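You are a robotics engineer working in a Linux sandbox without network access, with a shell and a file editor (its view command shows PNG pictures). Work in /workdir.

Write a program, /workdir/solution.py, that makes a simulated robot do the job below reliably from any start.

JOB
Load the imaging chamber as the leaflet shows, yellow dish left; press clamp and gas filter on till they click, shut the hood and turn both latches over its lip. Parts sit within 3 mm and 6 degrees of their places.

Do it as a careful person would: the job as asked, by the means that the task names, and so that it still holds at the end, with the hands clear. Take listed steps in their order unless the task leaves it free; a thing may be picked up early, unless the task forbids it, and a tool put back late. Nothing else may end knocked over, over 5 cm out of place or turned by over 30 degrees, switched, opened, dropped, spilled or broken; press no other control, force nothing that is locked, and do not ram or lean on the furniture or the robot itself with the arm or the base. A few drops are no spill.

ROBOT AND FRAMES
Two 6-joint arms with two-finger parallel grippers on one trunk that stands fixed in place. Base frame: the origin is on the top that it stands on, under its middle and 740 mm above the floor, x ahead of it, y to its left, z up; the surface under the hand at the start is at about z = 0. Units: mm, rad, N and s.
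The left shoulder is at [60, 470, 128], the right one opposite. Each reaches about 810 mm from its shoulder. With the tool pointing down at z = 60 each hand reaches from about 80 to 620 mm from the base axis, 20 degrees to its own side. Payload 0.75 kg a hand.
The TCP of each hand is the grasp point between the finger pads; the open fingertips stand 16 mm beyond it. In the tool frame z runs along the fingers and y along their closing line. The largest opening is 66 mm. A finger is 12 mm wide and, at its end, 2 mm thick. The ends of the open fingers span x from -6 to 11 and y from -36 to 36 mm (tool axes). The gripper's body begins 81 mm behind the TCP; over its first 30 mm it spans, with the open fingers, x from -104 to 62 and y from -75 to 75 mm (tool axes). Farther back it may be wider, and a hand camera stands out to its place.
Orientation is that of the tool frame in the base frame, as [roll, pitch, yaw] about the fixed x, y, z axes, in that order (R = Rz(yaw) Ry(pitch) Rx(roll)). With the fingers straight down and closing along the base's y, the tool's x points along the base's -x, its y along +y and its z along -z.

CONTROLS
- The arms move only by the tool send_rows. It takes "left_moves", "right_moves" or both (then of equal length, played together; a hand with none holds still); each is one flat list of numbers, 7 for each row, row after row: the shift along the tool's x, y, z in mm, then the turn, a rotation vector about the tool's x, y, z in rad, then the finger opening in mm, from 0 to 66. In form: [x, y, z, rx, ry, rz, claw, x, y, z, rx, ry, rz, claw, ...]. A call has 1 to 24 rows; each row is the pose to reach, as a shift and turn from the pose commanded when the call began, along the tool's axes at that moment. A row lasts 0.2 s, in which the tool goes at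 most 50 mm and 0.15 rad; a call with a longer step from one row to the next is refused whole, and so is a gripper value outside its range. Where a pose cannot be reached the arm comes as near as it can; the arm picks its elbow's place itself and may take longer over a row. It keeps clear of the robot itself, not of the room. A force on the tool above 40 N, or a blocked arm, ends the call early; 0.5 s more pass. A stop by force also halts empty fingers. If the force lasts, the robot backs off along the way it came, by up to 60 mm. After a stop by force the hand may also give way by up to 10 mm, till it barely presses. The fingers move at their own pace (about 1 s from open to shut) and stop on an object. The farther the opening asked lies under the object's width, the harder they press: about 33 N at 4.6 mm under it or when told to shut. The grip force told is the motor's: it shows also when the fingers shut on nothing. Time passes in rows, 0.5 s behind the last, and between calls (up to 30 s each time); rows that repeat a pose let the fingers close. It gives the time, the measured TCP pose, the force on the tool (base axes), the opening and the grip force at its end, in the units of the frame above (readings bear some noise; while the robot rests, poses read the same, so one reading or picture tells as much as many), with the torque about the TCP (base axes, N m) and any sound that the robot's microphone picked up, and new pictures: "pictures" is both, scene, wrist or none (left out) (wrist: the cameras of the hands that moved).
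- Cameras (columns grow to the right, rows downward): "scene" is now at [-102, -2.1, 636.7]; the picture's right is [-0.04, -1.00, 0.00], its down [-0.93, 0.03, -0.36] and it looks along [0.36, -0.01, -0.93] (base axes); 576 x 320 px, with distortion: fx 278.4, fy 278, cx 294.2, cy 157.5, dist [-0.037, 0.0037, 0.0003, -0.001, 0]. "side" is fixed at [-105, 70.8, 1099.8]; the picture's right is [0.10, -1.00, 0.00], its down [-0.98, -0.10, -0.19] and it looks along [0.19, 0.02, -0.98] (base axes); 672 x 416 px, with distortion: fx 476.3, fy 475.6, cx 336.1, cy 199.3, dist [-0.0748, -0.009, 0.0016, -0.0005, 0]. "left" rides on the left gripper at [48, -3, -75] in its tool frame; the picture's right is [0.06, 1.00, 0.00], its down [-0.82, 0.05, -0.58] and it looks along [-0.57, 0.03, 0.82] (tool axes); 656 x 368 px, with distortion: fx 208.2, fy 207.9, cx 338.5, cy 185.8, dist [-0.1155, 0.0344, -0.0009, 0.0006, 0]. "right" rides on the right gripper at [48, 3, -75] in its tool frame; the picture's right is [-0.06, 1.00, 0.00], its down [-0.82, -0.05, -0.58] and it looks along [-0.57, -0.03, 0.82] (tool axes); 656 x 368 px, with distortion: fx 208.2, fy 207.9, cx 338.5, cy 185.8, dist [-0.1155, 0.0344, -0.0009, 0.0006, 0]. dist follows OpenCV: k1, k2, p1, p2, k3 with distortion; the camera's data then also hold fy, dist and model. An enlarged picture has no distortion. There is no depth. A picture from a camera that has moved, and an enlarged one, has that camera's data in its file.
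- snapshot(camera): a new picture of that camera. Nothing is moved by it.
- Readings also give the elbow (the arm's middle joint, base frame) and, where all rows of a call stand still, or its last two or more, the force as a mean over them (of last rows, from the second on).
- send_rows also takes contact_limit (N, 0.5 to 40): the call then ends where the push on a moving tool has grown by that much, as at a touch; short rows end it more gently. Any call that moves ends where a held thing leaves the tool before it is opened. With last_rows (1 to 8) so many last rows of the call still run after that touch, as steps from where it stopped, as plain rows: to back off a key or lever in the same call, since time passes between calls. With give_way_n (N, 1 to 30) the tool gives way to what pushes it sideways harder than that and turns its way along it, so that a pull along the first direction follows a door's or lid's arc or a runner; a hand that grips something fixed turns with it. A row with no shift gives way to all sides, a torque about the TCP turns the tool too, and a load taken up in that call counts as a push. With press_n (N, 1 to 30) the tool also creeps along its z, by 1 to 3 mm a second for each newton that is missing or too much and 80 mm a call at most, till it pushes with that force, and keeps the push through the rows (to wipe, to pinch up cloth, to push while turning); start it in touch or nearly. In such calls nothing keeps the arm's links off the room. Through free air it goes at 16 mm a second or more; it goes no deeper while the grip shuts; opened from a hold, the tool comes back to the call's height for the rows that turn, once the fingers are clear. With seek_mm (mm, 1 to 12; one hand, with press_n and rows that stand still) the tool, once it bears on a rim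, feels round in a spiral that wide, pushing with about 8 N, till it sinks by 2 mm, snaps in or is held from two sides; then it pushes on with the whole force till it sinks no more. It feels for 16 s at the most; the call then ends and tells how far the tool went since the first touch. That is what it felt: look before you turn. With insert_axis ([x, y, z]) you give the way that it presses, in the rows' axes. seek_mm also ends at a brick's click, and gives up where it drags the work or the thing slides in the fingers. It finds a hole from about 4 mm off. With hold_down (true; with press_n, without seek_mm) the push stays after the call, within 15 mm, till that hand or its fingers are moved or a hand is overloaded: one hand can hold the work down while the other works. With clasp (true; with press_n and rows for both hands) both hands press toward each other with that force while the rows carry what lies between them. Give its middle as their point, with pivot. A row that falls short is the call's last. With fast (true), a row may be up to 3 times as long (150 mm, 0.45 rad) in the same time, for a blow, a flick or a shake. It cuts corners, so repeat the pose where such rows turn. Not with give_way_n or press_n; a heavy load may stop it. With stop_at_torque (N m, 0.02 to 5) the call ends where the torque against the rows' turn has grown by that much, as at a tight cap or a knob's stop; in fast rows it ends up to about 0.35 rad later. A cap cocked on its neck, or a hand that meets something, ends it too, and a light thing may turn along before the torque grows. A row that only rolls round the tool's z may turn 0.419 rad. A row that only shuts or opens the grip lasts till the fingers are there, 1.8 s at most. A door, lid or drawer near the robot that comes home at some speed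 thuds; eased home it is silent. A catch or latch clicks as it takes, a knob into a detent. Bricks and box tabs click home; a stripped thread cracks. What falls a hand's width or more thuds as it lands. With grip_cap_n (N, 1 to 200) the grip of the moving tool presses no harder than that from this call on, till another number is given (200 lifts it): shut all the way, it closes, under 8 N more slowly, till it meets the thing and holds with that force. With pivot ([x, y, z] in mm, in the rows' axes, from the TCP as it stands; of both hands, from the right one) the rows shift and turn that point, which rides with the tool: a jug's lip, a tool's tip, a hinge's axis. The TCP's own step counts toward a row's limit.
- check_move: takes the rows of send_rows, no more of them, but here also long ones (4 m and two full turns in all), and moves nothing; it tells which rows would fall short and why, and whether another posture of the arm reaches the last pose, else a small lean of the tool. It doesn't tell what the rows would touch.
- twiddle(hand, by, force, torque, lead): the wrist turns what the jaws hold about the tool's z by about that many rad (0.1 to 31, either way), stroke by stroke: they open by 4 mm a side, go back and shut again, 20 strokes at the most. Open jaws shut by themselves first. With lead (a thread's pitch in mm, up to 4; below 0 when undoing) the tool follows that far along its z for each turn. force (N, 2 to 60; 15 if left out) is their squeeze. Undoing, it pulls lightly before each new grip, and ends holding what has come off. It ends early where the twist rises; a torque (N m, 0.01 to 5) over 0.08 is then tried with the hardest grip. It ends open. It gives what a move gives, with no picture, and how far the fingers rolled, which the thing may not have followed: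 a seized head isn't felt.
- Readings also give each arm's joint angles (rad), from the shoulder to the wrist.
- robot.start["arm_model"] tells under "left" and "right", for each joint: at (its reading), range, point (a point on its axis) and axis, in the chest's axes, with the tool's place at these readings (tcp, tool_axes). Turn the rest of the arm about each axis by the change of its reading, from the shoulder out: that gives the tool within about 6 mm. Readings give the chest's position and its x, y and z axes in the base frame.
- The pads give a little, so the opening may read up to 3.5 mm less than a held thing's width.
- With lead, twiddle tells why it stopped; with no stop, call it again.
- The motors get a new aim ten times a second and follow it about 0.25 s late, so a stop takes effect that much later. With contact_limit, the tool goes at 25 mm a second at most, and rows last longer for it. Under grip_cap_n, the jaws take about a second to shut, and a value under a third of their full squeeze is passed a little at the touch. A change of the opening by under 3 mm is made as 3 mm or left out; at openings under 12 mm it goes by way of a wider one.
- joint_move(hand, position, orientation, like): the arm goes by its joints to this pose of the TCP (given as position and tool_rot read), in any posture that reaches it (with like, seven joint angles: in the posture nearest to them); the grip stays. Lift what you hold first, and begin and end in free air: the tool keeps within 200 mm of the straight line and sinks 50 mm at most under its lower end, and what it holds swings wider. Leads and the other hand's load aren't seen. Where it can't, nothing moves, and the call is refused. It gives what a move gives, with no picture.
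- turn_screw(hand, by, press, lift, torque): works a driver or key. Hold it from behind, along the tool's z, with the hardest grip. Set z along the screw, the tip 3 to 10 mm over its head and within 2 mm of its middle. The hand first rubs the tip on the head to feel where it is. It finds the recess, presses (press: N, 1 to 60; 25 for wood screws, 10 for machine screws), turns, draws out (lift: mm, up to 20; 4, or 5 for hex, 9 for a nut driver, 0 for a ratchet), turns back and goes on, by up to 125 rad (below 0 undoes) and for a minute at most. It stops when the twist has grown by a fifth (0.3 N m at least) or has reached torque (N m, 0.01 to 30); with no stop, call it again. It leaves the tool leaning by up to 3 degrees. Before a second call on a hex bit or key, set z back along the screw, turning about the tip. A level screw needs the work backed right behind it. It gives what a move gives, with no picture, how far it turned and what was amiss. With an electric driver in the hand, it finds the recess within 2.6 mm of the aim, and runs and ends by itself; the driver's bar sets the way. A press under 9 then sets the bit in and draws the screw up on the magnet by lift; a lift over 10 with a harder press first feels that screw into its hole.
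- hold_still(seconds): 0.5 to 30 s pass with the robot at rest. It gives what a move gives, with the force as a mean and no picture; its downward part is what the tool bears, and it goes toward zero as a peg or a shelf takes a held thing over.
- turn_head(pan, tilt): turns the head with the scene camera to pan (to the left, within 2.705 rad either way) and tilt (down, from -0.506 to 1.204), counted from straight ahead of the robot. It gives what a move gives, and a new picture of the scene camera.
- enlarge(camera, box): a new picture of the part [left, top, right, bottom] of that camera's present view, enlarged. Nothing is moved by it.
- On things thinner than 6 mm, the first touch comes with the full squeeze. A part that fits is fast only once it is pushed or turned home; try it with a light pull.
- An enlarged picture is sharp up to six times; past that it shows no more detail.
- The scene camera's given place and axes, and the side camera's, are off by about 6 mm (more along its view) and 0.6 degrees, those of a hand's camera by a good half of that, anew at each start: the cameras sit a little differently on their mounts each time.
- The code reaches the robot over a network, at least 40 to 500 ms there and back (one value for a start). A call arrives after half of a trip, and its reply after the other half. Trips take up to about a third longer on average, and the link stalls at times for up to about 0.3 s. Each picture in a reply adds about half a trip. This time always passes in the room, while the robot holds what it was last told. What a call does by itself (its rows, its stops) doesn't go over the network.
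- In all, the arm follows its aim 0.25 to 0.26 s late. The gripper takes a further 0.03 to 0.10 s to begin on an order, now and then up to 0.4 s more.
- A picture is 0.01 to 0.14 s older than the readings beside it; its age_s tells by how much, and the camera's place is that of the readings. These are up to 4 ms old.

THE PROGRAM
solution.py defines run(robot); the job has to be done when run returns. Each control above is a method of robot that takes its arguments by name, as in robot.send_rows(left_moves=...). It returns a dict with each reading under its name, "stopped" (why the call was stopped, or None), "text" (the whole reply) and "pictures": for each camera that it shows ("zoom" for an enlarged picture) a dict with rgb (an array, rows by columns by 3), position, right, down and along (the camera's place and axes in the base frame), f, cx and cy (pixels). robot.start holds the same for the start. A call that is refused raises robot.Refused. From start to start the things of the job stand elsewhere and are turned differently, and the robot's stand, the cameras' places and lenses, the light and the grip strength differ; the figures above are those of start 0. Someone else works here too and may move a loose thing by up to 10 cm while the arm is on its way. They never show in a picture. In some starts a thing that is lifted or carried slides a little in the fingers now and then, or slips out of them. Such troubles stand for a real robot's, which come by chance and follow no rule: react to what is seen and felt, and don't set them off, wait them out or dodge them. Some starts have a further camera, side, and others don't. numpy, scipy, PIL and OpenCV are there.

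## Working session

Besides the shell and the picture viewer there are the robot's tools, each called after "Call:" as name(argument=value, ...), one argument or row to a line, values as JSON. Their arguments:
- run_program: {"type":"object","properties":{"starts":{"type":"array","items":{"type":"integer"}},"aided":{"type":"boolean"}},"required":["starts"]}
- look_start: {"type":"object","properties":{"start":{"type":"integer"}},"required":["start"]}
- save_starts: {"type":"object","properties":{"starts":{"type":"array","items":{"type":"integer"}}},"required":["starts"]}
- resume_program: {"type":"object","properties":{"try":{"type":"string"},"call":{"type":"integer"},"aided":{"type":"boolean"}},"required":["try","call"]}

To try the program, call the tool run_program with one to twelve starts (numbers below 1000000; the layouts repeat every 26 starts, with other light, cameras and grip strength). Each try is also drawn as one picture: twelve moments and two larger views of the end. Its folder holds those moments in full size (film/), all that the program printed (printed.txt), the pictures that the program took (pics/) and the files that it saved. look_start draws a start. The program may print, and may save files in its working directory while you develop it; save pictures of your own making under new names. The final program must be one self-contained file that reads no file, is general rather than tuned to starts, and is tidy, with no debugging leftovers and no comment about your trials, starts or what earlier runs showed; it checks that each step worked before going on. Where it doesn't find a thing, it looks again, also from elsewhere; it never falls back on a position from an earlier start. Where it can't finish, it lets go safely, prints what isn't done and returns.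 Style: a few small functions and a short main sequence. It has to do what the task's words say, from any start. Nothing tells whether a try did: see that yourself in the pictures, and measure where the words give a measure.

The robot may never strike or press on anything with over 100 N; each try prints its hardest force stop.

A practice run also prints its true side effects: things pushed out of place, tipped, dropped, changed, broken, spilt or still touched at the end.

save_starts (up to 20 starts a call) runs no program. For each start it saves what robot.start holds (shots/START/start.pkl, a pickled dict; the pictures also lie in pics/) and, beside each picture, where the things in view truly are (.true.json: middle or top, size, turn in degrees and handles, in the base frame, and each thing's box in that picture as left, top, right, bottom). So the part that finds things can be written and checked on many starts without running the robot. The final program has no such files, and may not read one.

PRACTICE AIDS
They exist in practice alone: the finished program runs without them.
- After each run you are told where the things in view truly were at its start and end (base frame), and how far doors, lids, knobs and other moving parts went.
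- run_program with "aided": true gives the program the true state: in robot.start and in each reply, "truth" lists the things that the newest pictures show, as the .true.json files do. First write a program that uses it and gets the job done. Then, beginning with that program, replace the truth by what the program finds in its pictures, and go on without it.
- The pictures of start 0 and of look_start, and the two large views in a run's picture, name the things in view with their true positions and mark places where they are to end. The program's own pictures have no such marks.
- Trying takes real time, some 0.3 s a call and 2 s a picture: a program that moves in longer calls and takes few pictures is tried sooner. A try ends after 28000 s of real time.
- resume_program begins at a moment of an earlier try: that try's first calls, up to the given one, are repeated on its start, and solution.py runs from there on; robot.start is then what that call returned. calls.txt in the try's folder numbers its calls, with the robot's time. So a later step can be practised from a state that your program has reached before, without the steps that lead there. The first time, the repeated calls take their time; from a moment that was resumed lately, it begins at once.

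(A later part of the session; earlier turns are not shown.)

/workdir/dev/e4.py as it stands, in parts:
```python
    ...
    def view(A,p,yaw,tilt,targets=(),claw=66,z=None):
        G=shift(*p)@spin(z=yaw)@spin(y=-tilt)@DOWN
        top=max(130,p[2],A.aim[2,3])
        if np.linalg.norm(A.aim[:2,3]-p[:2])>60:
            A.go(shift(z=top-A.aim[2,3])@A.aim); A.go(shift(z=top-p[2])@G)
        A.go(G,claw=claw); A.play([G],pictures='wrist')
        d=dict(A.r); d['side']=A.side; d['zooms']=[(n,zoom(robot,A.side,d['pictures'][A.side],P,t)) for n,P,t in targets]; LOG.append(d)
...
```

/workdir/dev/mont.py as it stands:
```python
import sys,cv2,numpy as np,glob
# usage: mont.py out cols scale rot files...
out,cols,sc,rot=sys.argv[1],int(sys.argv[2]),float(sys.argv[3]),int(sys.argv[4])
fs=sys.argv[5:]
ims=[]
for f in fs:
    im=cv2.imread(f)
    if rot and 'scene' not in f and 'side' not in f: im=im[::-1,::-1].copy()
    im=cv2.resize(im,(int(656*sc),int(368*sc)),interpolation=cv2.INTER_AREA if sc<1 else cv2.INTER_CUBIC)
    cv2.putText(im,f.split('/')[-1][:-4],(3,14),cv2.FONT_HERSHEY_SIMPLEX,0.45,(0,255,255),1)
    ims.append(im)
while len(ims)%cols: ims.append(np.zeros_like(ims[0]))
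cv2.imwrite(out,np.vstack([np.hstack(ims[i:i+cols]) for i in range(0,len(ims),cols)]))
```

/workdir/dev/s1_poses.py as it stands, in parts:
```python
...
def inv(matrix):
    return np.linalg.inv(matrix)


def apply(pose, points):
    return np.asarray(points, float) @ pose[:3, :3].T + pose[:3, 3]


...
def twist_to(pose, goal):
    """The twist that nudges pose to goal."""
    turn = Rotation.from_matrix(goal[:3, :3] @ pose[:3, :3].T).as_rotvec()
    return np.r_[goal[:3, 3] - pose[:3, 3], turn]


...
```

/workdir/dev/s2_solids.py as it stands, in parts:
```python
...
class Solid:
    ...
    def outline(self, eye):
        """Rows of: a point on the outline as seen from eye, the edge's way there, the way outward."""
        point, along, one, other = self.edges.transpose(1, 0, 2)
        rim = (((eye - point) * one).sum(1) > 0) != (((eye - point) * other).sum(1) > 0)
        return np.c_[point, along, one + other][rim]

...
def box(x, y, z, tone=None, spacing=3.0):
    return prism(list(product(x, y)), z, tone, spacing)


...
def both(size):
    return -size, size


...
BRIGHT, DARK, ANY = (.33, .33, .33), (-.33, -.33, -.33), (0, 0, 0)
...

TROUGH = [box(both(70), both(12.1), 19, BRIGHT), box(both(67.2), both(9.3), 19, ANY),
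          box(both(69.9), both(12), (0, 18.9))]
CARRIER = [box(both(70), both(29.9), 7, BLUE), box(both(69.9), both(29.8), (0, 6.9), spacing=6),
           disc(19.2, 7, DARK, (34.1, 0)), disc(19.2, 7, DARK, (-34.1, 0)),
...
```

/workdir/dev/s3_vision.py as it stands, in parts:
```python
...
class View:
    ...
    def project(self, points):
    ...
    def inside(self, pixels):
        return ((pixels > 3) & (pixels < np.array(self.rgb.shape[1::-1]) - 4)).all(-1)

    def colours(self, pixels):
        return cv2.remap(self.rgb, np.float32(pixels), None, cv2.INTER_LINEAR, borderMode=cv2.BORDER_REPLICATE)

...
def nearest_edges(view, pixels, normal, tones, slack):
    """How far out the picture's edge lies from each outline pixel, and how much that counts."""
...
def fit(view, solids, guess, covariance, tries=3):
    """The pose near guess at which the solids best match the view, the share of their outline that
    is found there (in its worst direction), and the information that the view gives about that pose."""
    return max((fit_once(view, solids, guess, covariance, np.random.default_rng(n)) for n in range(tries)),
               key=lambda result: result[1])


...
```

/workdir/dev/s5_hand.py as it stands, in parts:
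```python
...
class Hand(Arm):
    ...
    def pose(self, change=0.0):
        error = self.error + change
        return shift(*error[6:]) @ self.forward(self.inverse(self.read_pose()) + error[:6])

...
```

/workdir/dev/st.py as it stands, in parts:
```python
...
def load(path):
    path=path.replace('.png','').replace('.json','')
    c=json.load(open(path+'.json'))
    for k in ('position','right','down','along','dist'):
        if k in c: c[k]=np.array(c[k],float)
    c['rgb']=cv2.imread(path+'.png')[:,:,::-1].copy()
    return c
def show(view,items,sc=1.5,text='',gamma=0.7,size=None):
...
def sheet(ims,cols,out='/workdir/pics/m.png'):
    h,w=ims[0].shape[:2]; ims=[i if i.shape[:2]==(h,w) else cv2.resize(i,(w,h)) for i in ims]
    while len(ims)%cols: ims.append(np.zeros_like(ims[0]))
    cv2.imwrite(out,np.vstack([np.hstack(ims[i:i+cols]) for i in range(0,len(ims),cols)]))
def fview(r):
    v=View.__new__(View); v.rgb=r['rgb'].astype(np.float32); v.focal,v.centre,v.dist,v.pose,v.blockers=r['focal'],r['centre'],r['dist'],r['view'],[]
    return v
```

View /workdir/runs/023_start0/film.png

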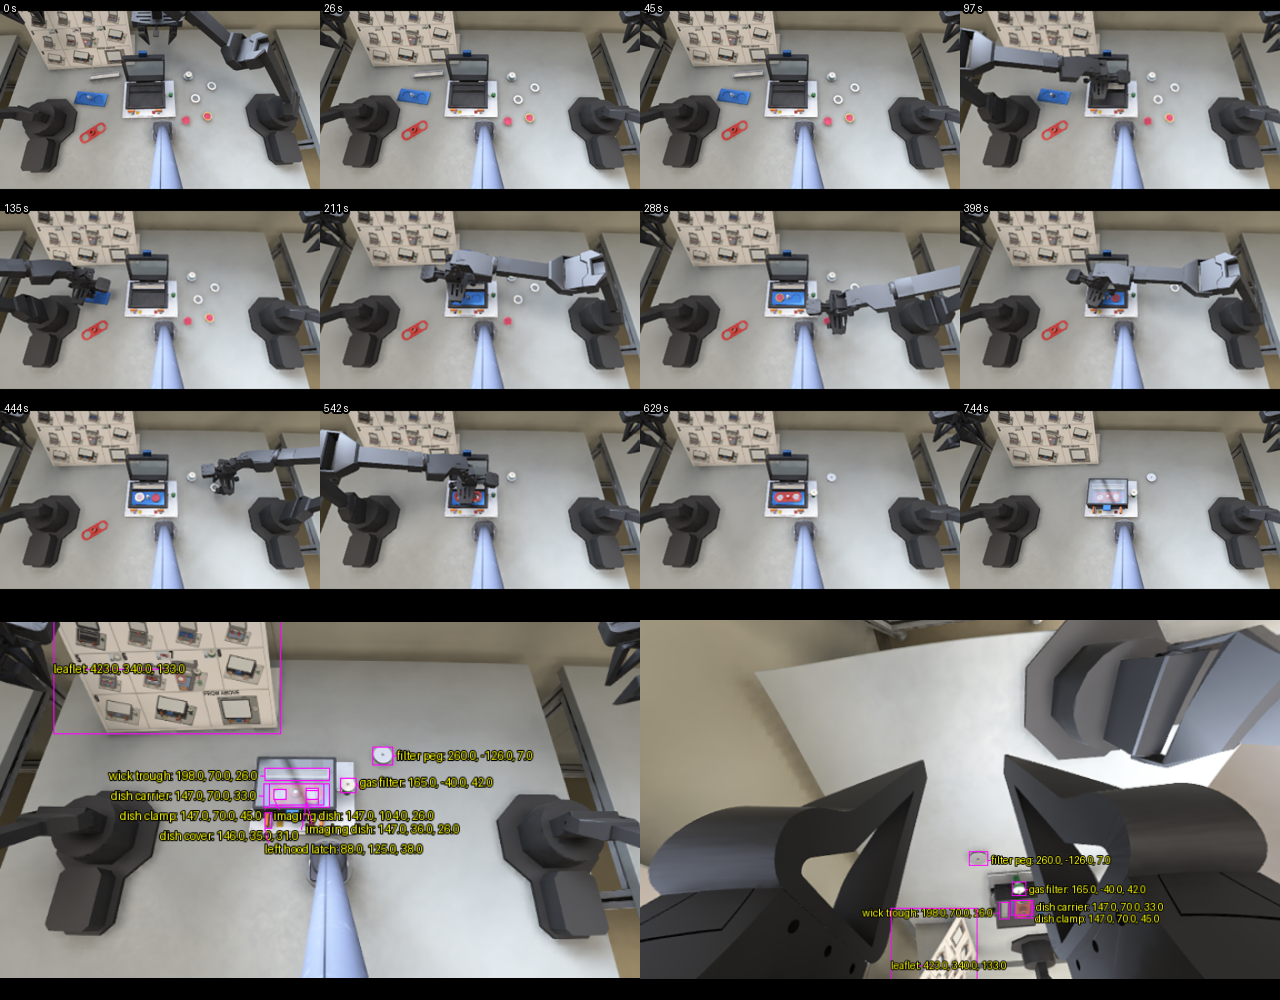

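View /workdir/start0/pics/000_scene.png

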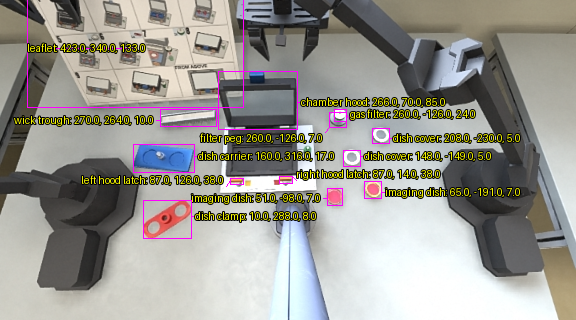

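Call:
run_program(
  starts=[1,2,3,4],
  aided=true,
)

```text
start 1: the program ran to its end; ended at 64 s after 57 calls; force stops 0; side effects: ch trough is still touched; picture: runs/024_start1/film.png
truly, at the start (base frame, mm): wick trough middle [253.0, 232.0, 10.0], turned -86.0 degrees; dish carrier middle [171.0, 263.0, 17.0], turned -93.0 degrees; imaging dish middle [99.0, -271.0, 7.0], turned -90.0 degrees; dish cover middle [76.0, -176.0, 5.0], turned -74.0 degrees; imaging dish middle [12.0, -108.0, 7.0], turned -80.0 degrees; dish cover middle [173.0, -203.0, 5.0], turned -128.0 degrees; dish clamp middle [90.0, 270.0, 8.0], turned -87.0 degrees; gas filter middle [309.0, -230.0, 24.0], turned -101.0 degrees; chamber hood middle [266.0, 20.0, 85.0], turned to 105.0 degrees (shut 0.0, open 105.0); leaflet middle [393.0, 366.0, 133.0], turned -87.0 degrees; right hood latch middle [87.0, -36.0, 38.0], turned to 0.0 degrees (shut 90.0, open 0.0); filter peg middle [309.0, -230.0, 7.0], turned -101.0 degrees; left hood latch middle [87.0, 76.0, 38.0], turned to 0.0 degrees (shut 90.0, open 0.0)
truly, at the end (base frame, mm): wick trough middle [195.0, 28.0, 76.0], turned -90.0 degrees; dish carrier middle [171.0, 263.0, 17.0], turned -93.0 degrees; imaging dish middle [99.0, -271.0, 7.0], turned -90.0 degrees; dish cover middle [76.0, -176.0, 5.0], turned -74.0 degrees; imaging dish middle [12.0, -108.0, 7.0], turned -80.0 degrees; dish cover middle [173.0, -203.0, 5.0], turned -128.0 degrees; dish clamp middle [90.0, 270.0, 8.0], turned -87.0 degrees; gas filter middle [309.0, -230.0, 24.0], turned -101.0 degrees; chamber hood middle [266.0, 20.0, 85.0], turned to 105.0 degrees (shut 0.0, open 105.0); right hood latch middle [87.0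, -36.0, 38.0], turned to 0.0 degrees (shut 90.0, open 0.0); left hood latch middle [87.0, 76.0, 38.0], turned to 0.0 degrees (shut 90.0, open 0.0); filter peg middle [309.0, -230.0, 7.0], turned -101.0 degrees; leaflet middle [393.0, 366.0, 133.0], turned -87.0 degrees
truly, parts that move: chamber hood turns from 0 (shut) to 105 (open) degrees: 105 at the start, 105 to 105 on the way, 105 at the end; right hood latch turns from 90 (shut) to 0 (open) degrees: 0 at the start, 0 to 0 on the way, 0 at the end; left hood latch turns from 90 (shut) to 0 (open) degrees: 0 at the start, 0 to 0 on the way, 0 at the end
the trough is not where it was
GAVE UP holding

start 2: the program ran to its end; ended at 83 s after 59 calls; force stops 0; side effects: ch trough is still touched; picture: runs/024_start2/film.png
truly, at the start (base frame, mm): wick trough middle [260.0, 280.0, 10.0], turned -92.0 degrees; dish carrier middle [155.0, 281.0, 17.0], turned -107.0 degrees; imaging dish middle [8.0, -217.0, 7.0], turned -100.0 degrees; dish cover middle [158.0, -110.0, 5.0], turned -101.0 degrees; imaging dish middle [9.0, -129.0, 7.0], turned -115.0 degrees; dish cover middle [212.0, -211.0, 5.0], turned -102.0 degrees; dish clamp middle [11.0, 239.0, 8.0], turned -70.0 degrees; gas filter middle [306.0, -193.0, 24.0], turned -81.0 degrees; leaflet middle [394.0, 328.0, 133.0], turned -90.0 degrees; filter peg middle [306.0, -193.0, 7.0], turned -81.0 degrees; chamber hood middle [266.0, 70.0, 85.0], turned to 105.0 degrees (shut 0.0, open 105.0)
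truly, at the end (base frame, mm): wick trough middle [201.0, 75.0, 72.0], turned -90.0 degrees; dish carrier middle [155.0, 281.0, 17.0], turned -107.0 degrees; imaging dish middle [8.0, -217.0, 7.0], turned -100.0 degrees; dish cover middle [158.0, -110.0, 5.0], turned -101.0 degrees; imaging dish middle [9.0, -129.0, 7.0], turned -115.0 degrees; dish cover middle [212.0, -211.0, 5.0], turned -102.0 degrees; dish clamp middle [11.0, 239.0, 8.0], turned -70.0 degrees; gas filter middle [306.0, -193.0, 24.0], turned -81.0 degrees; chamber hood middle [266.0, 70.0, 85.0], turned to 105.0 degrees (shut 0.0, open 105.0); right hood latch middle [87.0, 14.0, 38.0], turned to 0.0 degrees (shut 90.0, open 0.0); left hood latch middle [87.0, 126.0, 38.0], turned to 0.0 degrees (shut 90.0, open 0.0); filter peg middle [306.0, -193.0, 7.0], turned -81.0 degrees; leaflet middle [394.0, 328.0, 133.0], turned -90.0 degrees
truly, parts that move: chamber hood turns from 0 (shut) to 105 (open) degrees: 105 at the start, 105 to 105 on the way, 105 at the end; left hood latch turns from 90 (shut) to 0 (open) degrees: 0 at the start, 0 to 0 on the way, 0 at the end; right hood latch turns from 90 (shut) to 0 (open) degrees: 0 at the start, 0 to 0 on the way, 0 at the end
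the trough is not where it was
GAVE UP holding

start 3: the program ran to its end; ended at 134 s after 89 calls; force stops 0; side effects: ch trough is still touched; picture: runs/024_start3/film.png
truly, at the start (base frame, mm): wick trough middle [265.0, 300.0, 10.0], turned -97.0 degrees; dish carrier middle [182.0, 221.0, 17.0], turned -89.0 degrees; imaging dish middle [36.0, -205.0, 7.0], turned -103.0 degrees; dish cover middle [188.0, -158.0, 5.0], turned -61.0 degrees; imaging dish middle [144.0, -238.0, 7.0], turned -88.0 degrees; dish cover middle [241.0, -289.0, 5.0], turned -81.0 degrees; dish clamp middle [15.0, 191.0, 8.0], turned -75.0 degrees; gas filter middle [341.0, -243.0, 24.0], turned -113.0 degrees; chamber hood middle [316.0, 20.0, 85.0], turned to 105.0 degrees (shut 0.0, open 105.0); right hood latch middle [137.0, -36.0, 38.0], turned to 0.0 degrees (shut 90.0, open 0.0); leaflet middle [455.0, 329.0, 133.0], turned -98.0 degrees; left hood latch middle [137.0, 76.0, 38.0], turned to 0.0 degrees (shut 90.0, open 0.0); filter peg middle [341.0, -243.0, 7.0], turned -113.0 degrees
truly, at the end (base frame, mm): wick trough middle [265.0, 301.0, 35.0], turned -97.0 degrees; dish carrier middle [182.0, 221.0, 17.0], turned -89.0 degrees; imaging dish middle [36.0, -205.0, 7.0], turned -103.0 degrees; dish cover middle [188.0, -158.0, 5.0], turned -61.0 degrees; imaging dish middle [144.0, -238.0, 7.0], turned -88.0 degrees; dish cover middle [241.0, -289.0, 5.0], turned -81.0 degrees; dish clamp middle [15.0, 191.0, 8.0], turned -75.0 degrees; gas filter middle [341.0, -243.0, 24.0], turned -113.0 degrees; leaflet middle [455.0, 329.0, 133.0], turned -98.0 degrees; left hood latch middle [137.0, 76.0, 38.0], turned to 0.0 degrees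 (shut 90.0, open 0.0); chamber hood middle [316.0, 20.0, 85.0], turned to 105.0 degrees (shut 0.0, open 105.0); filter peg middle [341.0, -243.0, 7.0], turned -113.0 degrees; right hood latch middle [137.0, -36.0, 38.0], turned to 0.0 degrees (shut 90.0, open 0.0)
truly, parts that move: chamber hood turns from 0 (shut) to 105 (open) degrees: 105 at the start, 105 to 105 on the way, 105 at the end; right hood latch turns from 90 (shut) to 0 (open) degrees: 0 at the start, 0 to 0 on the way, 0 at the end; left hood latch turns from 90 (shut) to 0 (open) degrees: 0 at the start, 0 to 0 on the way, 0 at the end
the trough is not where it was
the trough is not where it was
the trough is not where it was
GAVE UP holding

start 4: the program ran to its end; ended at 84 s after 58 calls; force stops 0; side effects: ch trough is still touched; picture: runs/024_start4/film.png
truly, at the start (base frame, mm): wick trough middle [240.0, 294.0, 10.0], turned -81.0 degrees; dish carrier middle [141.0, 305.0, 17.0], turned -81.0 degrees; imaging dish middle [36.0, -251.0, 7.0], turned -88.0 degrees; dish cover middle [136.0, -123.0, 5.0], turned -83.0 degrees; imaging dish middle [53.0, -165.0, 7.0], turned -64.0 degrees; dish cover middle [232.0, -248.0, 5.0], turned -62.0 degrees; dish clamp middle [16.0, 290.0, 8.0], turned -94.0 degrees; gas filter middle [297.0, -145.0, 24.0], turned -105.0 degrees; chamber hood middle [266.0, 70.0, 85.0], turned to 105.0 degrees (shut 0.0, open 105.0); leaflet middle [394.0, 403.0, 133.0], turned -91.0 degrees; filter peg middle [297.0, -145.0, 7.0], turned -105.0 degrees; right hood latch middle [87.0, 14.0, 38.0], turned to 0.0 degrees (shut 90.0, open 0.0); left hood latch middle [87.0, 126.0, 38.0], turned to 0.0 degrees (shut 90.0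, open 0.0)
truly, at the end (base frame, mm): wick trough middle [199.0, 72.0, 72.0], turned -90.0 degrees; dish carrier middle [141.0, 305.0, 17.0], turned -81.0 degrees; imaging dish middle [36.0, -251.0, 7.0], turned -88.0 degrees; dish cover middle [136.0, -123.0, 5.0], turned -83.0 degrees; imaging dish middle [53.0, -165.0, 7.0], turned -64.0 degrees; dish cover middle [232.0, -248.0, 5.0], turned -62.0 degrees; dish clamp middle [16.0, 290.0, 8.0], turned -94.0 degrees; gas filter middle [297.0, -145.0, 24.0], turned -105.0 degrees; chamber hood middle [266.0, 70.0, 85.0], turned to 105.0 degrees (shut 0.0, open 105.0); right hood latch middle [87.0, 14.0, 38.0], turned to 0.0 degrees (shut 90.0, open 0.0); left hood latch middle [87.0, 126.0, 38.0], turned to 0.0 degrees (shut 90.0, open 0.0); filter peg middle [297.0, -145.0, 7.0], turned -105.0 degrees; leaflet middle [394.0, 403.0, 133.0], turned -91.0 degrees
truly, parts that move: chamber hood turns from 0 (shut) to 105 (open) degrees: 105 at the start, 105 to 105 on the way, 105 at the end; right hood latch turns from 90 (shut) to 0 (open) degrees: 0 at the start, 0 to 0 on the way, 0 at the end; left hood latch turns from 90 (shut) to 0 (open) degrees: 0 at the start, 0 to 0 on the way, 0 at the end
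the trough is not where it was
GAVE UP holding
```

```bash
cd /workdir; for s in 1 2 3 4; do echo == $s; grep "TROUGH\|plan \|>>" runs/024_start$s/log.txt | cut -c1-120; done
```

```text
== 1
>> load trough
    fit 5 TROUGH q=0.88 n=212 d=[-1.2  0.1 -0.8] [-0.2  0.3 -0.1]
>> plan_grip trough
   plan left yaw -86.0 lean -0.0 [ 2.6  0.  28. ] way 180.0 0.3s
>> pick trough
    fit 16 TROUGH q=0.97 n=199 d=[-0.3 -4.4 -7.3] [-0.3 -0.   0.2]
    fit 18 TROUGH q=0.70 n=186 d=[ 0.1 -1.8 -0.4] [-0.4 -0.   0. ]
    fit 20 TROUGH q=0.70 n=181 d=[ 0.2 -1.   0.6] [-0.4 -0.1 -0. ]
    fit 22 TROUGH q=0.89 n=160 d=[-0.6 -0.4 -0.2] [-0.4 -0.5 -0.2]
>> set_down trough
    fit 24 TROUGH q=0.42 n=160 d=[-0.3 -0.9  1. ] [-0.2  0.  -0. ]
== 2
>> load trough
    fit 6 TROUGH q=0.98 n=212 d=[ 0.2 -1.  -0.6] [-0.1  0.2 -0.3]
>> plan_grip trough
   plan left yaw -92.0 lean -0.0 [-2.6  0.  28. ] way 0.0 0.1s
>> pick trough
    fit 17 TROUGH q=0.97 n=193 d=[-0.6 -2.2 -5.2] [-0.2  0.   0.2]
    fit 19 TROUGH q=0.90 n=188 d=[ 0.4 -1.9 -0.6] [-0.4  0.  -0.2]
    fit 21 TROUGH q=0.64 n=184 d=[ 0.1 -1.3  0.3] [-0.3 -0.  -0. ]
    fit 23 TROUGH q=0.90 n=160 d=[0.1 0.2 0. ] [-0.7 -0.4 -0.1]
>> set_down trough
    fit 25 TROUGH q=0.43 n=161 d=[-0.2 -1.1  0.7] [-0.1  0.1 -0. ]
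== 3
>> load trough
    fit 5 TROUGH q=0.84 n=212 d=[-0.9  0.8 -0.6] [-0.1  0.2 -1.2]
>> plan_grip trough
   plan left yaw -97.0 lean -0.0 [-2.6  0.  28. ] way 0.0 0.1s
>> pick trough
    fit 16 TROUGH q=0.75 n=205 d=[-1.7 -0.1 -4. ] [-0.8  0.1  0.2]
    fit 18 TROUGH q=0.97 n=192 d=[-0.5 -2.8 -0.6] [-0.2 -0.   0.1]
    fit 20 TROUGH q=0.44 n=182 d=[ 0.3 -0.7  0.6] [ 0.  -0.  -0.1]
>> load trough
    fit 22 TROUGH q=0.46 n=212 d=[3.5 1.1 0.3] [-0.   0.  -0.1]
>> plan_grip trough
   plan left yaw -97.0 lean -0.0 [-2.6  0.  28. ] way 0.0 0.1s
>> pick trough
    fit 32 TROUGH q=0.97 n=192 d=[-0.   0.2 -0.5] [-0.1 -0.  -0. ]
    fit 34 TROUGH q=0.97 n=190 d=[-0.  -1.   0.1] [-0. -0.  0.]
    fit 36 TROUGH q=0.44 n=184 d=[ 0.1 -0.2  0.8] [ 0.  -0.1  0. ]
>> load trough
    fit 38 TROUGH q=0.59 n=212 d=[3.7 1.7 0.3] [-0.  0. -0.]
>> plan_grip trough
   plan left yaw -97.0 lean -0.0 [-2.6  0.  28. ] way 0.0 0.1s
>> pick trough
    fit 48 TROUGH q=0.96 n=192 d=[ 0.1  1.1 -0.4] [-0.1  0.  -0.1]
    fit 50 TROUGH q=0.97 n=188 d=[-0.1 -0.8  0.4] [-0.1 -0.   0. ]
    fit 52 TROUGH q=0.57 n=184 d=[ 0.2 -0.8  0.8] [-0. -0. -0.]
    fit 54 TROUGH q=0.44 n=163 d=[ 0.3 -0.5 -0.5] [ 0.1 -0.4 -0.1]
== 4
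>> load trough
    fit 5 TROUGH q=0.91 n=212 d=[-0.5 -0.2 -0.7] [-0.2  0.3  0.7]
>> plan_grip trough
   plan left yaw -81.0 lean -0.0 [ 2.6  0.  28. ] way 180.0 0.1s
>> pick trough
    fit 16 TROUGH q=0.97 n=197 d=[-0.  -2.2 -4.8] [-0.2 -0.   0.2]
    fit 18 TROUGH q=0.83 n=188 d=[ 0.  -1.5 -0.3] [-0.2 -0.  -0. ]
    fit 20 TROUGH q=0.70 n=184 d=[ 0.4 -1.4 -0. ] [-0.3 -0.1 -0.1]
    fit 22 TROUGH q=0.88 n=159 d=[-0.2 -0.2 -0. ] [-0.5 -0.3  0. ]
>> set_down trough
    fit 24 TROUGH q=0.43 n=157 d=[-0.2  0.4  0.5] [0.2 0.2 0.1]
```

```bash
cd /workdir; python3 dev/mont.py pics/m.png 2 1.2 0 runs/024_start1/fit_024.jpg runs/024_start3/fit_020.jpg runs/024_start3/fit_018.jpg runs/024_start2/fit_023.jpg
```

```text
(no output)
```

View /workdir/pics/m.png

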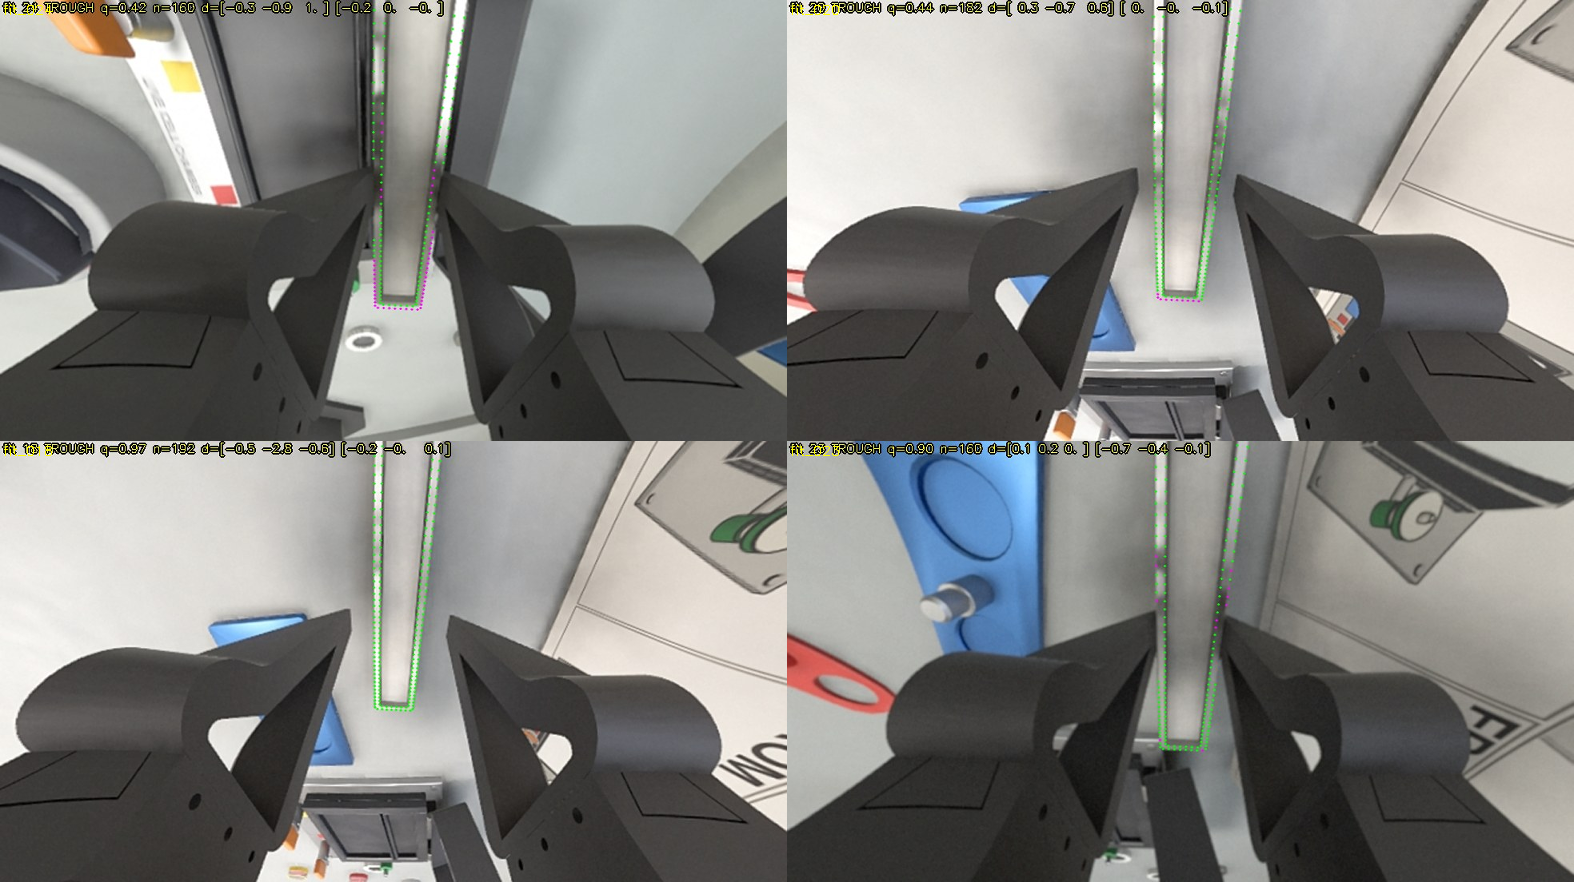

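```bash
cd /workdir/dev; cat > u1.py <<'E'
from st import *
ims=[]
for s,n in ((1,24),(2,25),(4,24),(3,20),(3,18),(2,23),(3,54),(1,22)):
    r=pickle.load(open(f'../runs/024_start{s}/fits.pkl','rb'))[n]; v=fview(r)
    c=v.project(apply(r['pose'],[(70,0,19),(-70,0,19)])); c=c[np.argmax(c[:,1])].astype(int)
    for ov in (0,1):
        im=show(v,[(TROUGH,r['pose'])] if ov else [],sc=5)
        ims.append(im[5*(c[1]-40):5*(c[1]+20),5*(c[0]-35):5*(c[0]+35)])
sheet(ims,4)
E
python3 u1.py
```

```text
(no output)
```

View /workdir/pics/m.png

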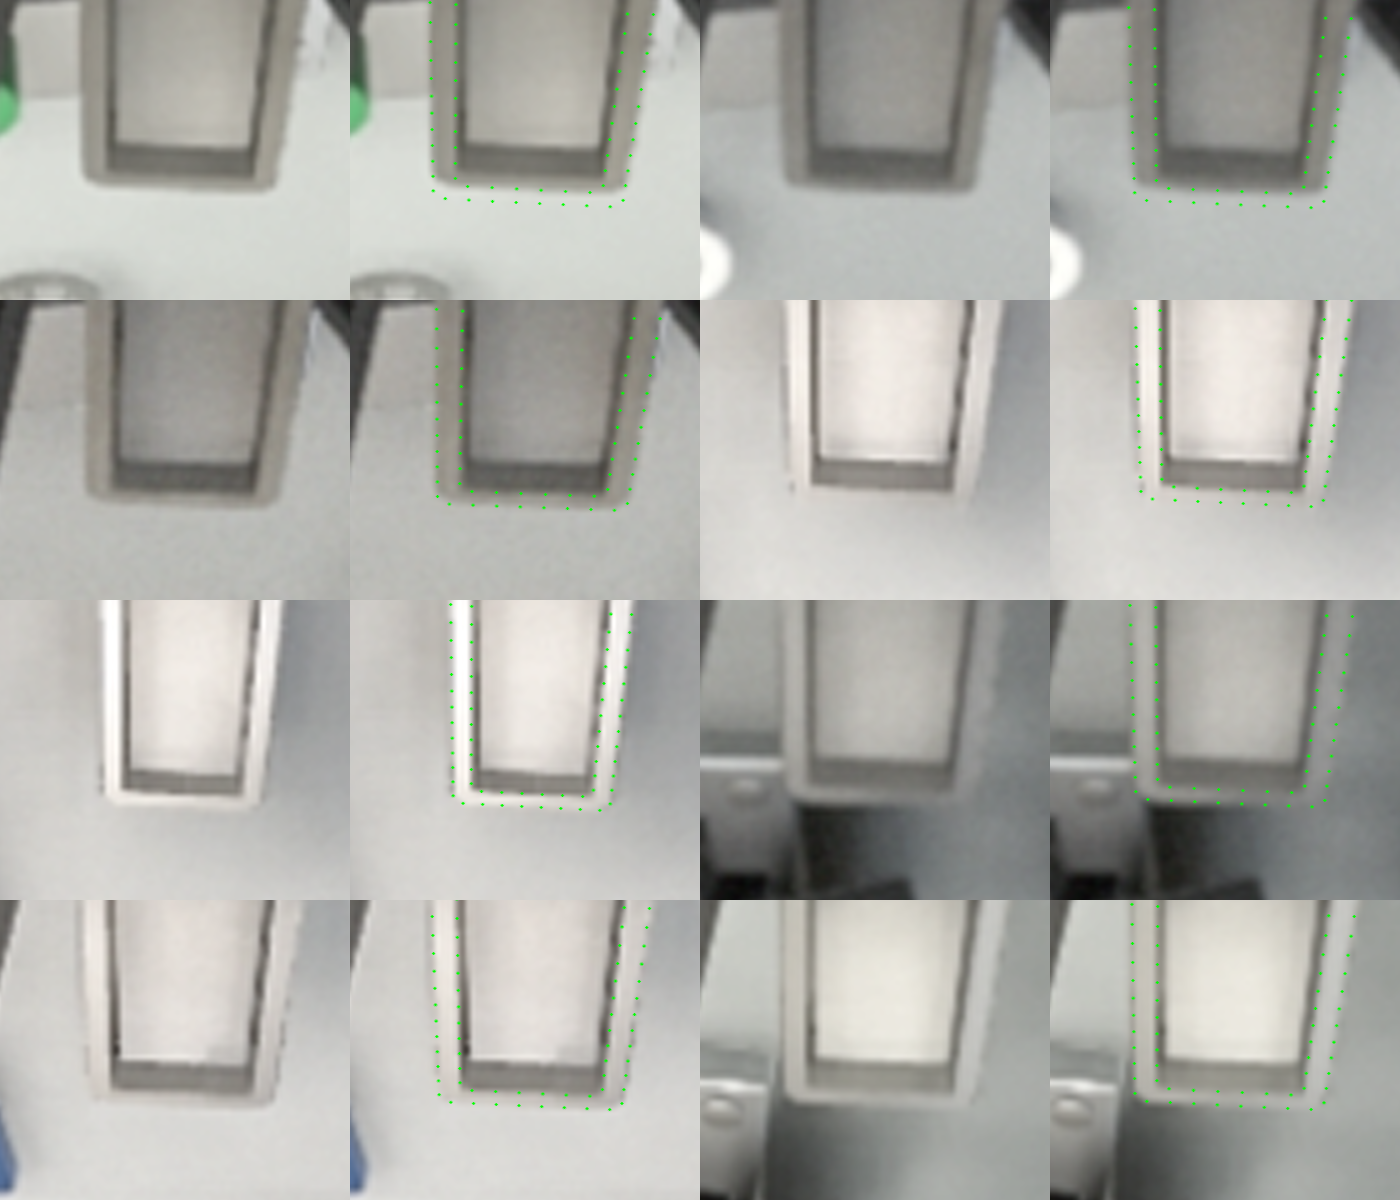

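```bash
cd /workdir/dev; cat > u2.py <<'E'
from st import *
rows=[]
for run in ['023_start0']+[f'024_start{s}' for s in (1,2,3,4)]:
    for n,r in enumerate(pickle.load(open(f'../runs/{run}/fits.pkl','rb'))):
        if r['name']=='TROUGH' and r['q']>0.82:
            v=fview(r); eye=apply(inv(r['pose']),v.pose[:3,3])
            for sgn in (1,-1):
                xs=np.arange(58,69,.05)*sgn
                P=np.array([[ (x,y,19) for x in xs] for y in np.linspace(-5,5,7)])
                px=v.project(apply(r['pose'],P.reshape(-1,3))).reshape(7,-1,2)
                if not v.inside(px).all(): continue
                g=cv2.GaussianBlur(v.colours(px).mean((0,2))[None],(0,0),4)[0]
                d=np.diff(g); k=d.argmin()
                x=xs[k]; slope=(x-eye[0])/(eye[2]-19)*sgn
                print(run,n,'x at z19 %.2f slope %.2f str %.2f'%(abs(x),slope,d[k]),' inner %.2f'%abs(xs[d.argmax()]))
                ys=np.arange(4,11.5,.05)
            for sgn in (1,-1):
                P=np.array([[ (x,y*sgn,19) for y in ys] for x in np.linspace(-20,20,21)])
                px=v.project(apply(r['pose'],P.reshape(-1,3))).reshape(21,-1,2)
                g=cv2.GaussianBlur(v.colours(px).mean((0,2))[None],(0,0),3)[0]
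                d=np.diff(g); k=d.argmin()
                print('      y %.2f slope %.2f str %.2f inner %.2f'%(ys[k],(ys[k]*sgn-eye[1])/(eye[2]-19)*sgn,d[k],ys[d.argmax()]))
E
python3 u2.py
```

```text
023_start0 5 x at z19 65.70 slope -0.26 str -0.87  inner 67.00
023_start0 5 x at z19 64.40 slope 0.46 str -4.40  inner 67.10
      y 5.60 slope 0.65 str -4.95 inner 9.10
      y 11.20 slope -0.62 str -2.63 inner 8.70
024_start1 5 x at z19 64.40 slope -0.22 str -0.69  inner 66.95
024_start1 5 x at z19 64.55 slope 0.43 str -4.51  inner 67.20
      y 5.85 slope 0.61 str -5.00 inner 9.15
      y 11.15 slope -0.58 str -4.08 inner 8.75
024_start1 16 x at z19 63.55 slope 0.76 str -1.89  inner 67.40
      y 7.80 slope 0.09 str -2.76 inner 9.30
      y 8.10 slope 0.02 str -1.87 inner 9.30
024_start1 22 x at z19 61.00 slope 1.23 str -2.78  inner 67.05
      y 7.80 slope 0.12 str -2.12 inner 9.25
      y 8.15 slope 0.07 str -2.73 inner 9.25
024_start2 6 x at z19 63.95 slope 0.59 str -3.57  inner 67.15
024_start2 6 x at z19 65.70 slope -0.38 str -0.43  inner 66.95
      y 11.10 slope -0.55 str -4.25 inner 8.70
      y 5.90 slope 0.58 str -4.15 inner 9.10
024_start2 17 x at z19 63.55 slope 0.78 str -1.40  inner 67.25
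      y 7.80 slope 0.01 str -1.01 inner 9.30
      y 7.75 slope 0.11 str -1.93 inner 9.25
024_start2 19 x at z19 62.45 slope 0.96 str -1.73  inner 67.20
      y 8.05 slope 0.06 str -1.90 inner 9.40
      y 7.75 slope 0.09 str -2.30 inner 9.20
024_start2 23 x at z19 60.95 slope 1.26 str -1.55  inner 67.05
      y 8.15 slope 0.09 str -1.46 inner 9.25
      y 7.75 slope 0.11 str -1.63 inner 9.15
024_start3 5 x at z19 63.50 slope 0.67 str -2.93  inner 67.30
024_start3 5 x at z19 65.80 slope -0.46 str -0.42  inner 67.10
      y 11.15 slope -0.51 str -5.10 inner 8.65
      y 6.20 slope 0.54 str -4.63 inner 9.20
024_start3 18 x at z19 62.65 slope 0.96 str -2.71  inner 67.45
      y 8.10 slope 0.08 str -3.24 inner 9.30
      y 8.05 slope 0.06 str -5.17 inner 9.15
024_start3 32 x at z19 63.05 slope 0.77 str -2.64  inner 67.15
      y 8.00 slope 0.06 str -3.99 inner 9.35
      y 8.10 slope 0.06 str -4.34 inner 9.25
024_start3 34 x at z19 62.50 slope 0.98 str -3.28  inner 67.20
      y 8.25 slope 0.07 str -4.36 inner 9.35
      y 7.90 slope 0.08 str -5.06 inner 9.15
024_start3 48 x at z19 63.45 slope 0.74 str -3.32  inner 67.10
      y 7.90 slope 0.06 str -4.00 inner 9.40
      y 8.10 slope 0.06 str -4.87 inner 9.25
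024_start3 50 x at z19 62.60 slope 0.94 str -2.63  inner 67.55
      y 8.15 slope 0.07 str -4.13 inner 9.35
      y 8.00 slope 0.07 str -5.04 inner 9.15
024_start4 5 x at z19 64.60 slope -0.29 str -0.33  inner 67.15
024_start4 5 x at z19 64.20 slope 0.51 str -3.06  inner 67.15
      y 5.75 slope 0.64 str -3.66 inner 9.15
      y 11.15 slope -0.61 str -3.34 inner 8.70
024_start4 16 x at z19 63.40 slope 0.78 str -2.08  inner 67.25
      y 7.85 slope 0.12 str -3.12 inner 9.25
      y 8.05 slope -0.00 str -1.76 inner 9.40
024_start4 18 x at z19 62.25 slope 0.96 str -2.42  inner 67.30
      y 7.90 slope 0.12 str -2.93 inner 9.25
      y 8.15 slope 0.03 str -2.30 inner 9.30
024_start4 22 x at z19 60.80 slope 1.25 str -2.12  inner 67.40
      y 7.65 slope 0.15 str -2.22 inner 9.25
      y 8.15 slope 0.04 str -1.65 inner 9.35
```

```bash
cd /workdir/dev; python3 - <<'E'
import re
p='s2_solids.py'; s=open(p).read()
old=s[s.index('TROUGH = ['):s.index('CARRIER = [')]
new='''TROUGH = [box(both(70), both(12.1), 19, BRIGHT), box(both(67.2), both(9.25), 19, DARK),
          box(both(66.4), both(8.3), 14.7, BRIGHT), box(both(69.9), both(12), (0, 14.6), spacing=6),
          *(box(x, y, (14.6, 18.9), spacing=10) for side in both(1) for x, y in (
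              (both(69.9), (9.4 * side, 12 * side)), ((67.3 * side, 69.9 * side), both(12))))]
'''
s=s.replace(old,new); open(p,'w').write(s)
E
cat > u3.py <<'E'
from st import *
for run in ['023_start0']+[f'024_start{s}' for s in (1,2,3,4)]:
    for n,r in enumerate(pickle.load(open(f'../runs/{run}/fits.pkl','rb'))):
        if r['name']=='TROUGH':
            v=fview(r); p,q,_=fit(v,TROUGH,r['guess'],r['cov'])
            t=twist_to(r['pose'],p); print(run,n,'%.2f -> %.2f'%(r['q'],q),t[:3],np.degrees(t[3:]))
E
python3 u3.py
```

```text
023_start0 5 0.95 -> 0.96 [ 0.05 -0.   -0.  ] [-0.   -0.02  0.04]
023_start0 16 0.71 -> 0.50 [ 0.07 -0.07 -0.58] [-0.   -0.08  0.02]
023_start0 18 0.67 -> 0.45 [-0.05 -0.31  0.57] [-0.64  0.01 -0.07]
023_start0 20 0.68 -> 0.72 [-0.08 -0.24  0.73] [-0.52  0.11 -0.03]
023_start0 22 0.64 -> 0.53 [-0.3  -0.35  0.77] [-0.79  0.85 -0.01]
023_start0 24 0.67 -> 0.60 [-0.24 -0.91  1.31] [-2.23 -0.14 -0.52]
023_start0 26 0.67 -> 0.45 [-0.03 -0.42  0.49] [-0.91 -0.22 -0.21]
023_start0 28 0.66 -> 0.41 [-0.08 -0.43  0.47] [-0.94 -0.1  -0.23]
023_start0 30 0.50 -> 0.60 [-0.06 -0.44  0.51] [-0.94 -0.15 -0.19]
023_start0 32 0.68 -> 0.65 [ 0.54 -0.2  -0.4 ] [-0.29 -1.43 -0.07]
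024_start1 5 0.88 -> 0.79 [ 0.14  0.02 -0.02] [ 0.    0.01 -0.05]
024_start1 16 0.97 -> 0.72 [ 0.03 -0.21 -0.21] [-0.03  0.   -0.01]
024_start1 18 0.70 -> 0.79 [ 0.04 -0.12  0.02] [ 0.11 -0.05  0.01]
024_start1 20 0.70 -> 0.79 [-0.09  0.45  0.36] [-0.   0.1 -0. ]
024_start1 22 0.89 -> 0.89 [-0.24  0.62  0.41] [-0.09  0.52 -0.01]
024_start1 24 0.42 -> 0.50 [ 0.28  2.18 -0.07] [ 0.15 -0.71  0.02]
024_start2 6 0.98 -> 0.98 [ 0.02 -0.    0.04] [ 0.01 -0.02 -0.01]
024_start2 17 0.97 -> 0.85 [-0.   -0.61 -0.53] [0.07 0.02 0.01]
024_start2 19 0.90 -> 0.93 [-0.03 -0.37 -0.2 ] [0.07 0.05 0.02]
024_start2 21 0.64 -> 0.74 [0.   0.04 0.21] [ 0.09 -0.01 -0.  ]
024_start2 23 0.90 -> 0.92 [-0.14  0.2   0.24] [ 0.15  0.38 -0.02]
024_start2 25 0.43 -> 0.32 [0.31 1.85 0.  ] [ 0.31 -0.96  0.03]
024_start3 5 0.84 -> 0.93 [ 0.04 -0.03  0.04] [-0.01 -0.05 -0.03]
024_start3 16 0.75 -> 0.67 [-0.39 -3.5  -1.96] [ 0.77 -0.13  0.01]
024_start3 18 0.97 -> 0.93 [-0.05 -0.08  0.09] [ 0.12  0.08 -0.01]
024_start3 20 0.44 -> 0.60 [-0.05  0.7   0.46] [-0.09  0.32 -0.05]
024_start3 22 0.46 -> 0.46 [ 0.38 -2.63 -0.12] [ 0.04  0.02 -0.24]
024_start3 32 0.97 -> 0.98 [-0.03 -0.31 -0.28] [ 0.09 -0.02 -0.  ]
024_start3 34 0.97 -> 0.98 [-0.04  0.2   0.28] [ 0.07  0.11 -0.01]
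024_start3 36 0.44 -> 0.60 [-0.07  0.7   0.53] [ 0.    0.38 -0.03]
024_start3 38 0.59 -> 0.40 [ 0.39 -2.54 -0.1 ] [ 0.05  0.02 -0.27]
024_start3 48 0.96 -> 0.97 [-0.04 -0.38 -0.34] [ 0.09 -0.02  0.01]
024_start3 50 0.97 -> 0.98 [-0.04  0.03  0.19] [0.12 0.08 0.  ]
024_start3 52 0.57 -> 0.70 [-0.04  0.47  0.3 ] [-0.04  0.23 -0.02]
024_start3 54 0.44 -> 0.60 [-0.23  0.97  0.55] [-0.01  1.04 -0.02]
024_start4 5 0.91 -> 0.90 [0.08 0.   0.01] [ 0.   -0.04 -0.  ]
024_start4 16 0.97 -> 0.77 [ 0.1  -0.13 -0.19] [-0.04 -0.13 -0.01]
024_start4 18 0.83 -> 0.88 [ 0.08 -0.13  0.02] [ 0.17 -0.11  0.02]
024_start4 20 0.70 -> 0.79 [-0.01  0.19  0.21] [ 0.08 -0.07  0.03]
024_start4 22 0.88 -> 0.92 [-0.01  0.03  0.16] [0.16 0.08 0.04]
024_start4 24 0.43 -> 0.59 [0.42 0.06 0.07] [ 0.04 -1.33  0.02]
```

```bash
cd /workdir/dev; cat >> st.py <<'E'
def show2(view,solids,pose,text='',sc=1.5,crop=None):
    im=(255*(view.rgb/255)**0.75).astype(np.uint8)
    im=cv2.resize(im,None,fx=sc,fy=sc,interpolation=cv2.INTER_CUBIC)[:,:,::-1].copy()
    px,nr,_,tones=outline(view,solids,pose)
    if len(px):
        gap,w=nearest_edges(view,px,nr,tones,.8)
        for u,k in zip(px,w): cv2.circle(im,tuple(np.round(((u+0.5)*sc-0.5)*16).astype(int).tolist()),18,(0,255,0) if k>.15 else (255,0,255),-1,cv2.LINE_AA,4)
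    if crop is not None:
        c=(np.array(crop[0])*sc).astype(int); w,h=crop[1]
        im=cv2.getRectSubPix(im,(w,h),(float(c[0]),float(c[1])))
    cv2.putText(im,text,(3,14),0,0.5,(0,0,0),3); cv2.putText(im,text,(3,14),0,0.5,(0,255,255),1)
    return im
def rec(run,n): return pickle.load(open(f'/workdir/runs/{run}/fits.pkl','rb'))[n]
E
cat > u4.py <<'E'
from st import *
ims=[]
for run,n in (('023_start0',16),('023_start0',18),('023_start0',28),('024_start2',25),('024_start3',16),('024_start1',24)):
    r=rec(run,n); v=fview(r); p,q,_=fit(v,TROUGH,r['guess'],r['cov'])
    c=v.project(apply(p,[(70,0,19),(-70,0,19)])); c=c[np.argmax(c[:,1])]
    ims.append(show2(v,TROUGH,p,'%s %d %.2f'%(run,n,q),4,(c-(0,70),(260,700))))
sheet(ims,6)
E
python3 u4.py
```

```text
(no output)
```

View /workdir/pics/m.png

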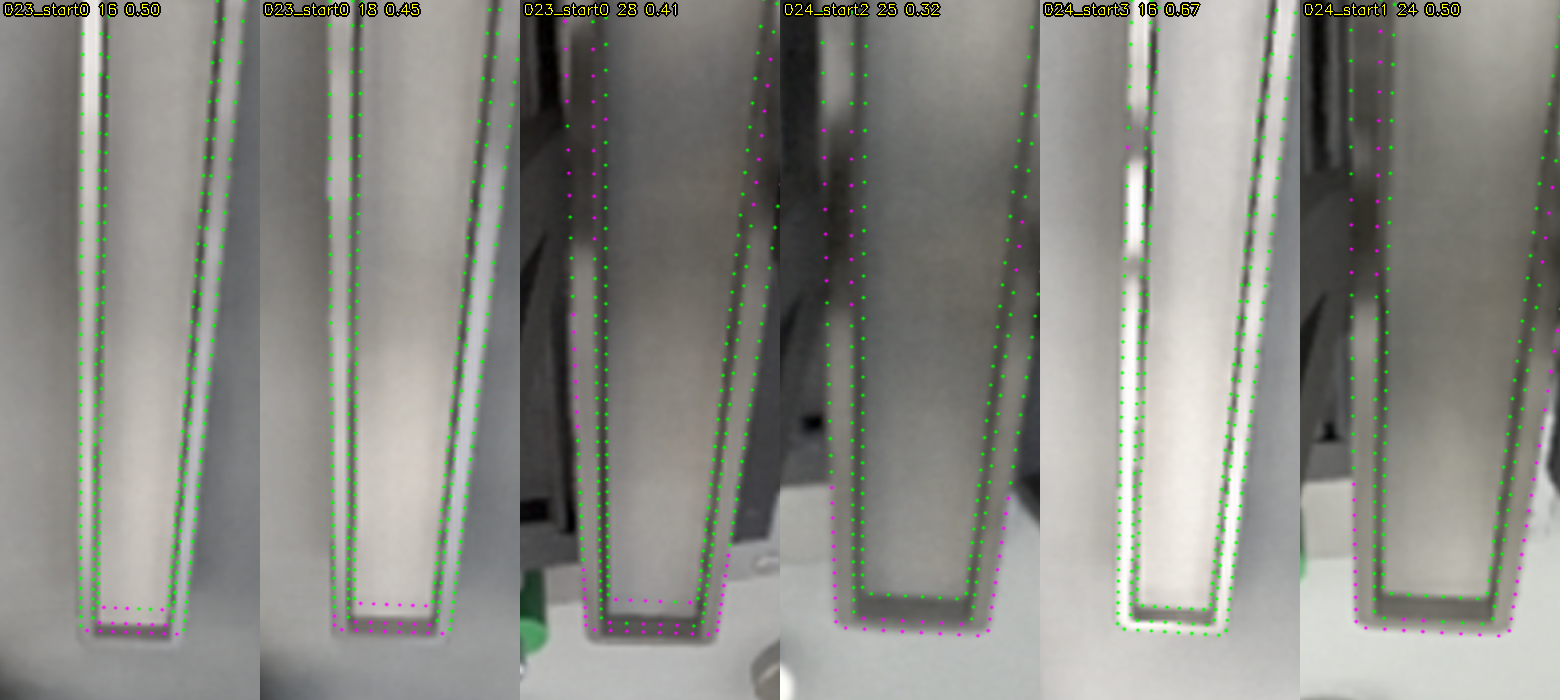

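```bash
cd /workdir/dev; cat > u4.py <<'E'
from st import *
ims=[]
for run,n in (('023_start0',16),('023_start0',18),('023_start0',20),('023_start0',22),('023_start0',28),('023_start0',32)):
    r=rec(run,n); v=fview(r); p,q,_=fit(v,TROUGH,r['guess'],r['cov'])
    c=v.project(apply(p,[(70,0,19),(-70,0,19)])); c=c.mean(0); c[1]=140
    ims.append(show2(v,TROUGH,p,'%s %d %.2f'%(run,n,q),3.5,(c,(260,980))))
sheet(ims,6)
E
python3 u4.py
```

```text
(no output)
```

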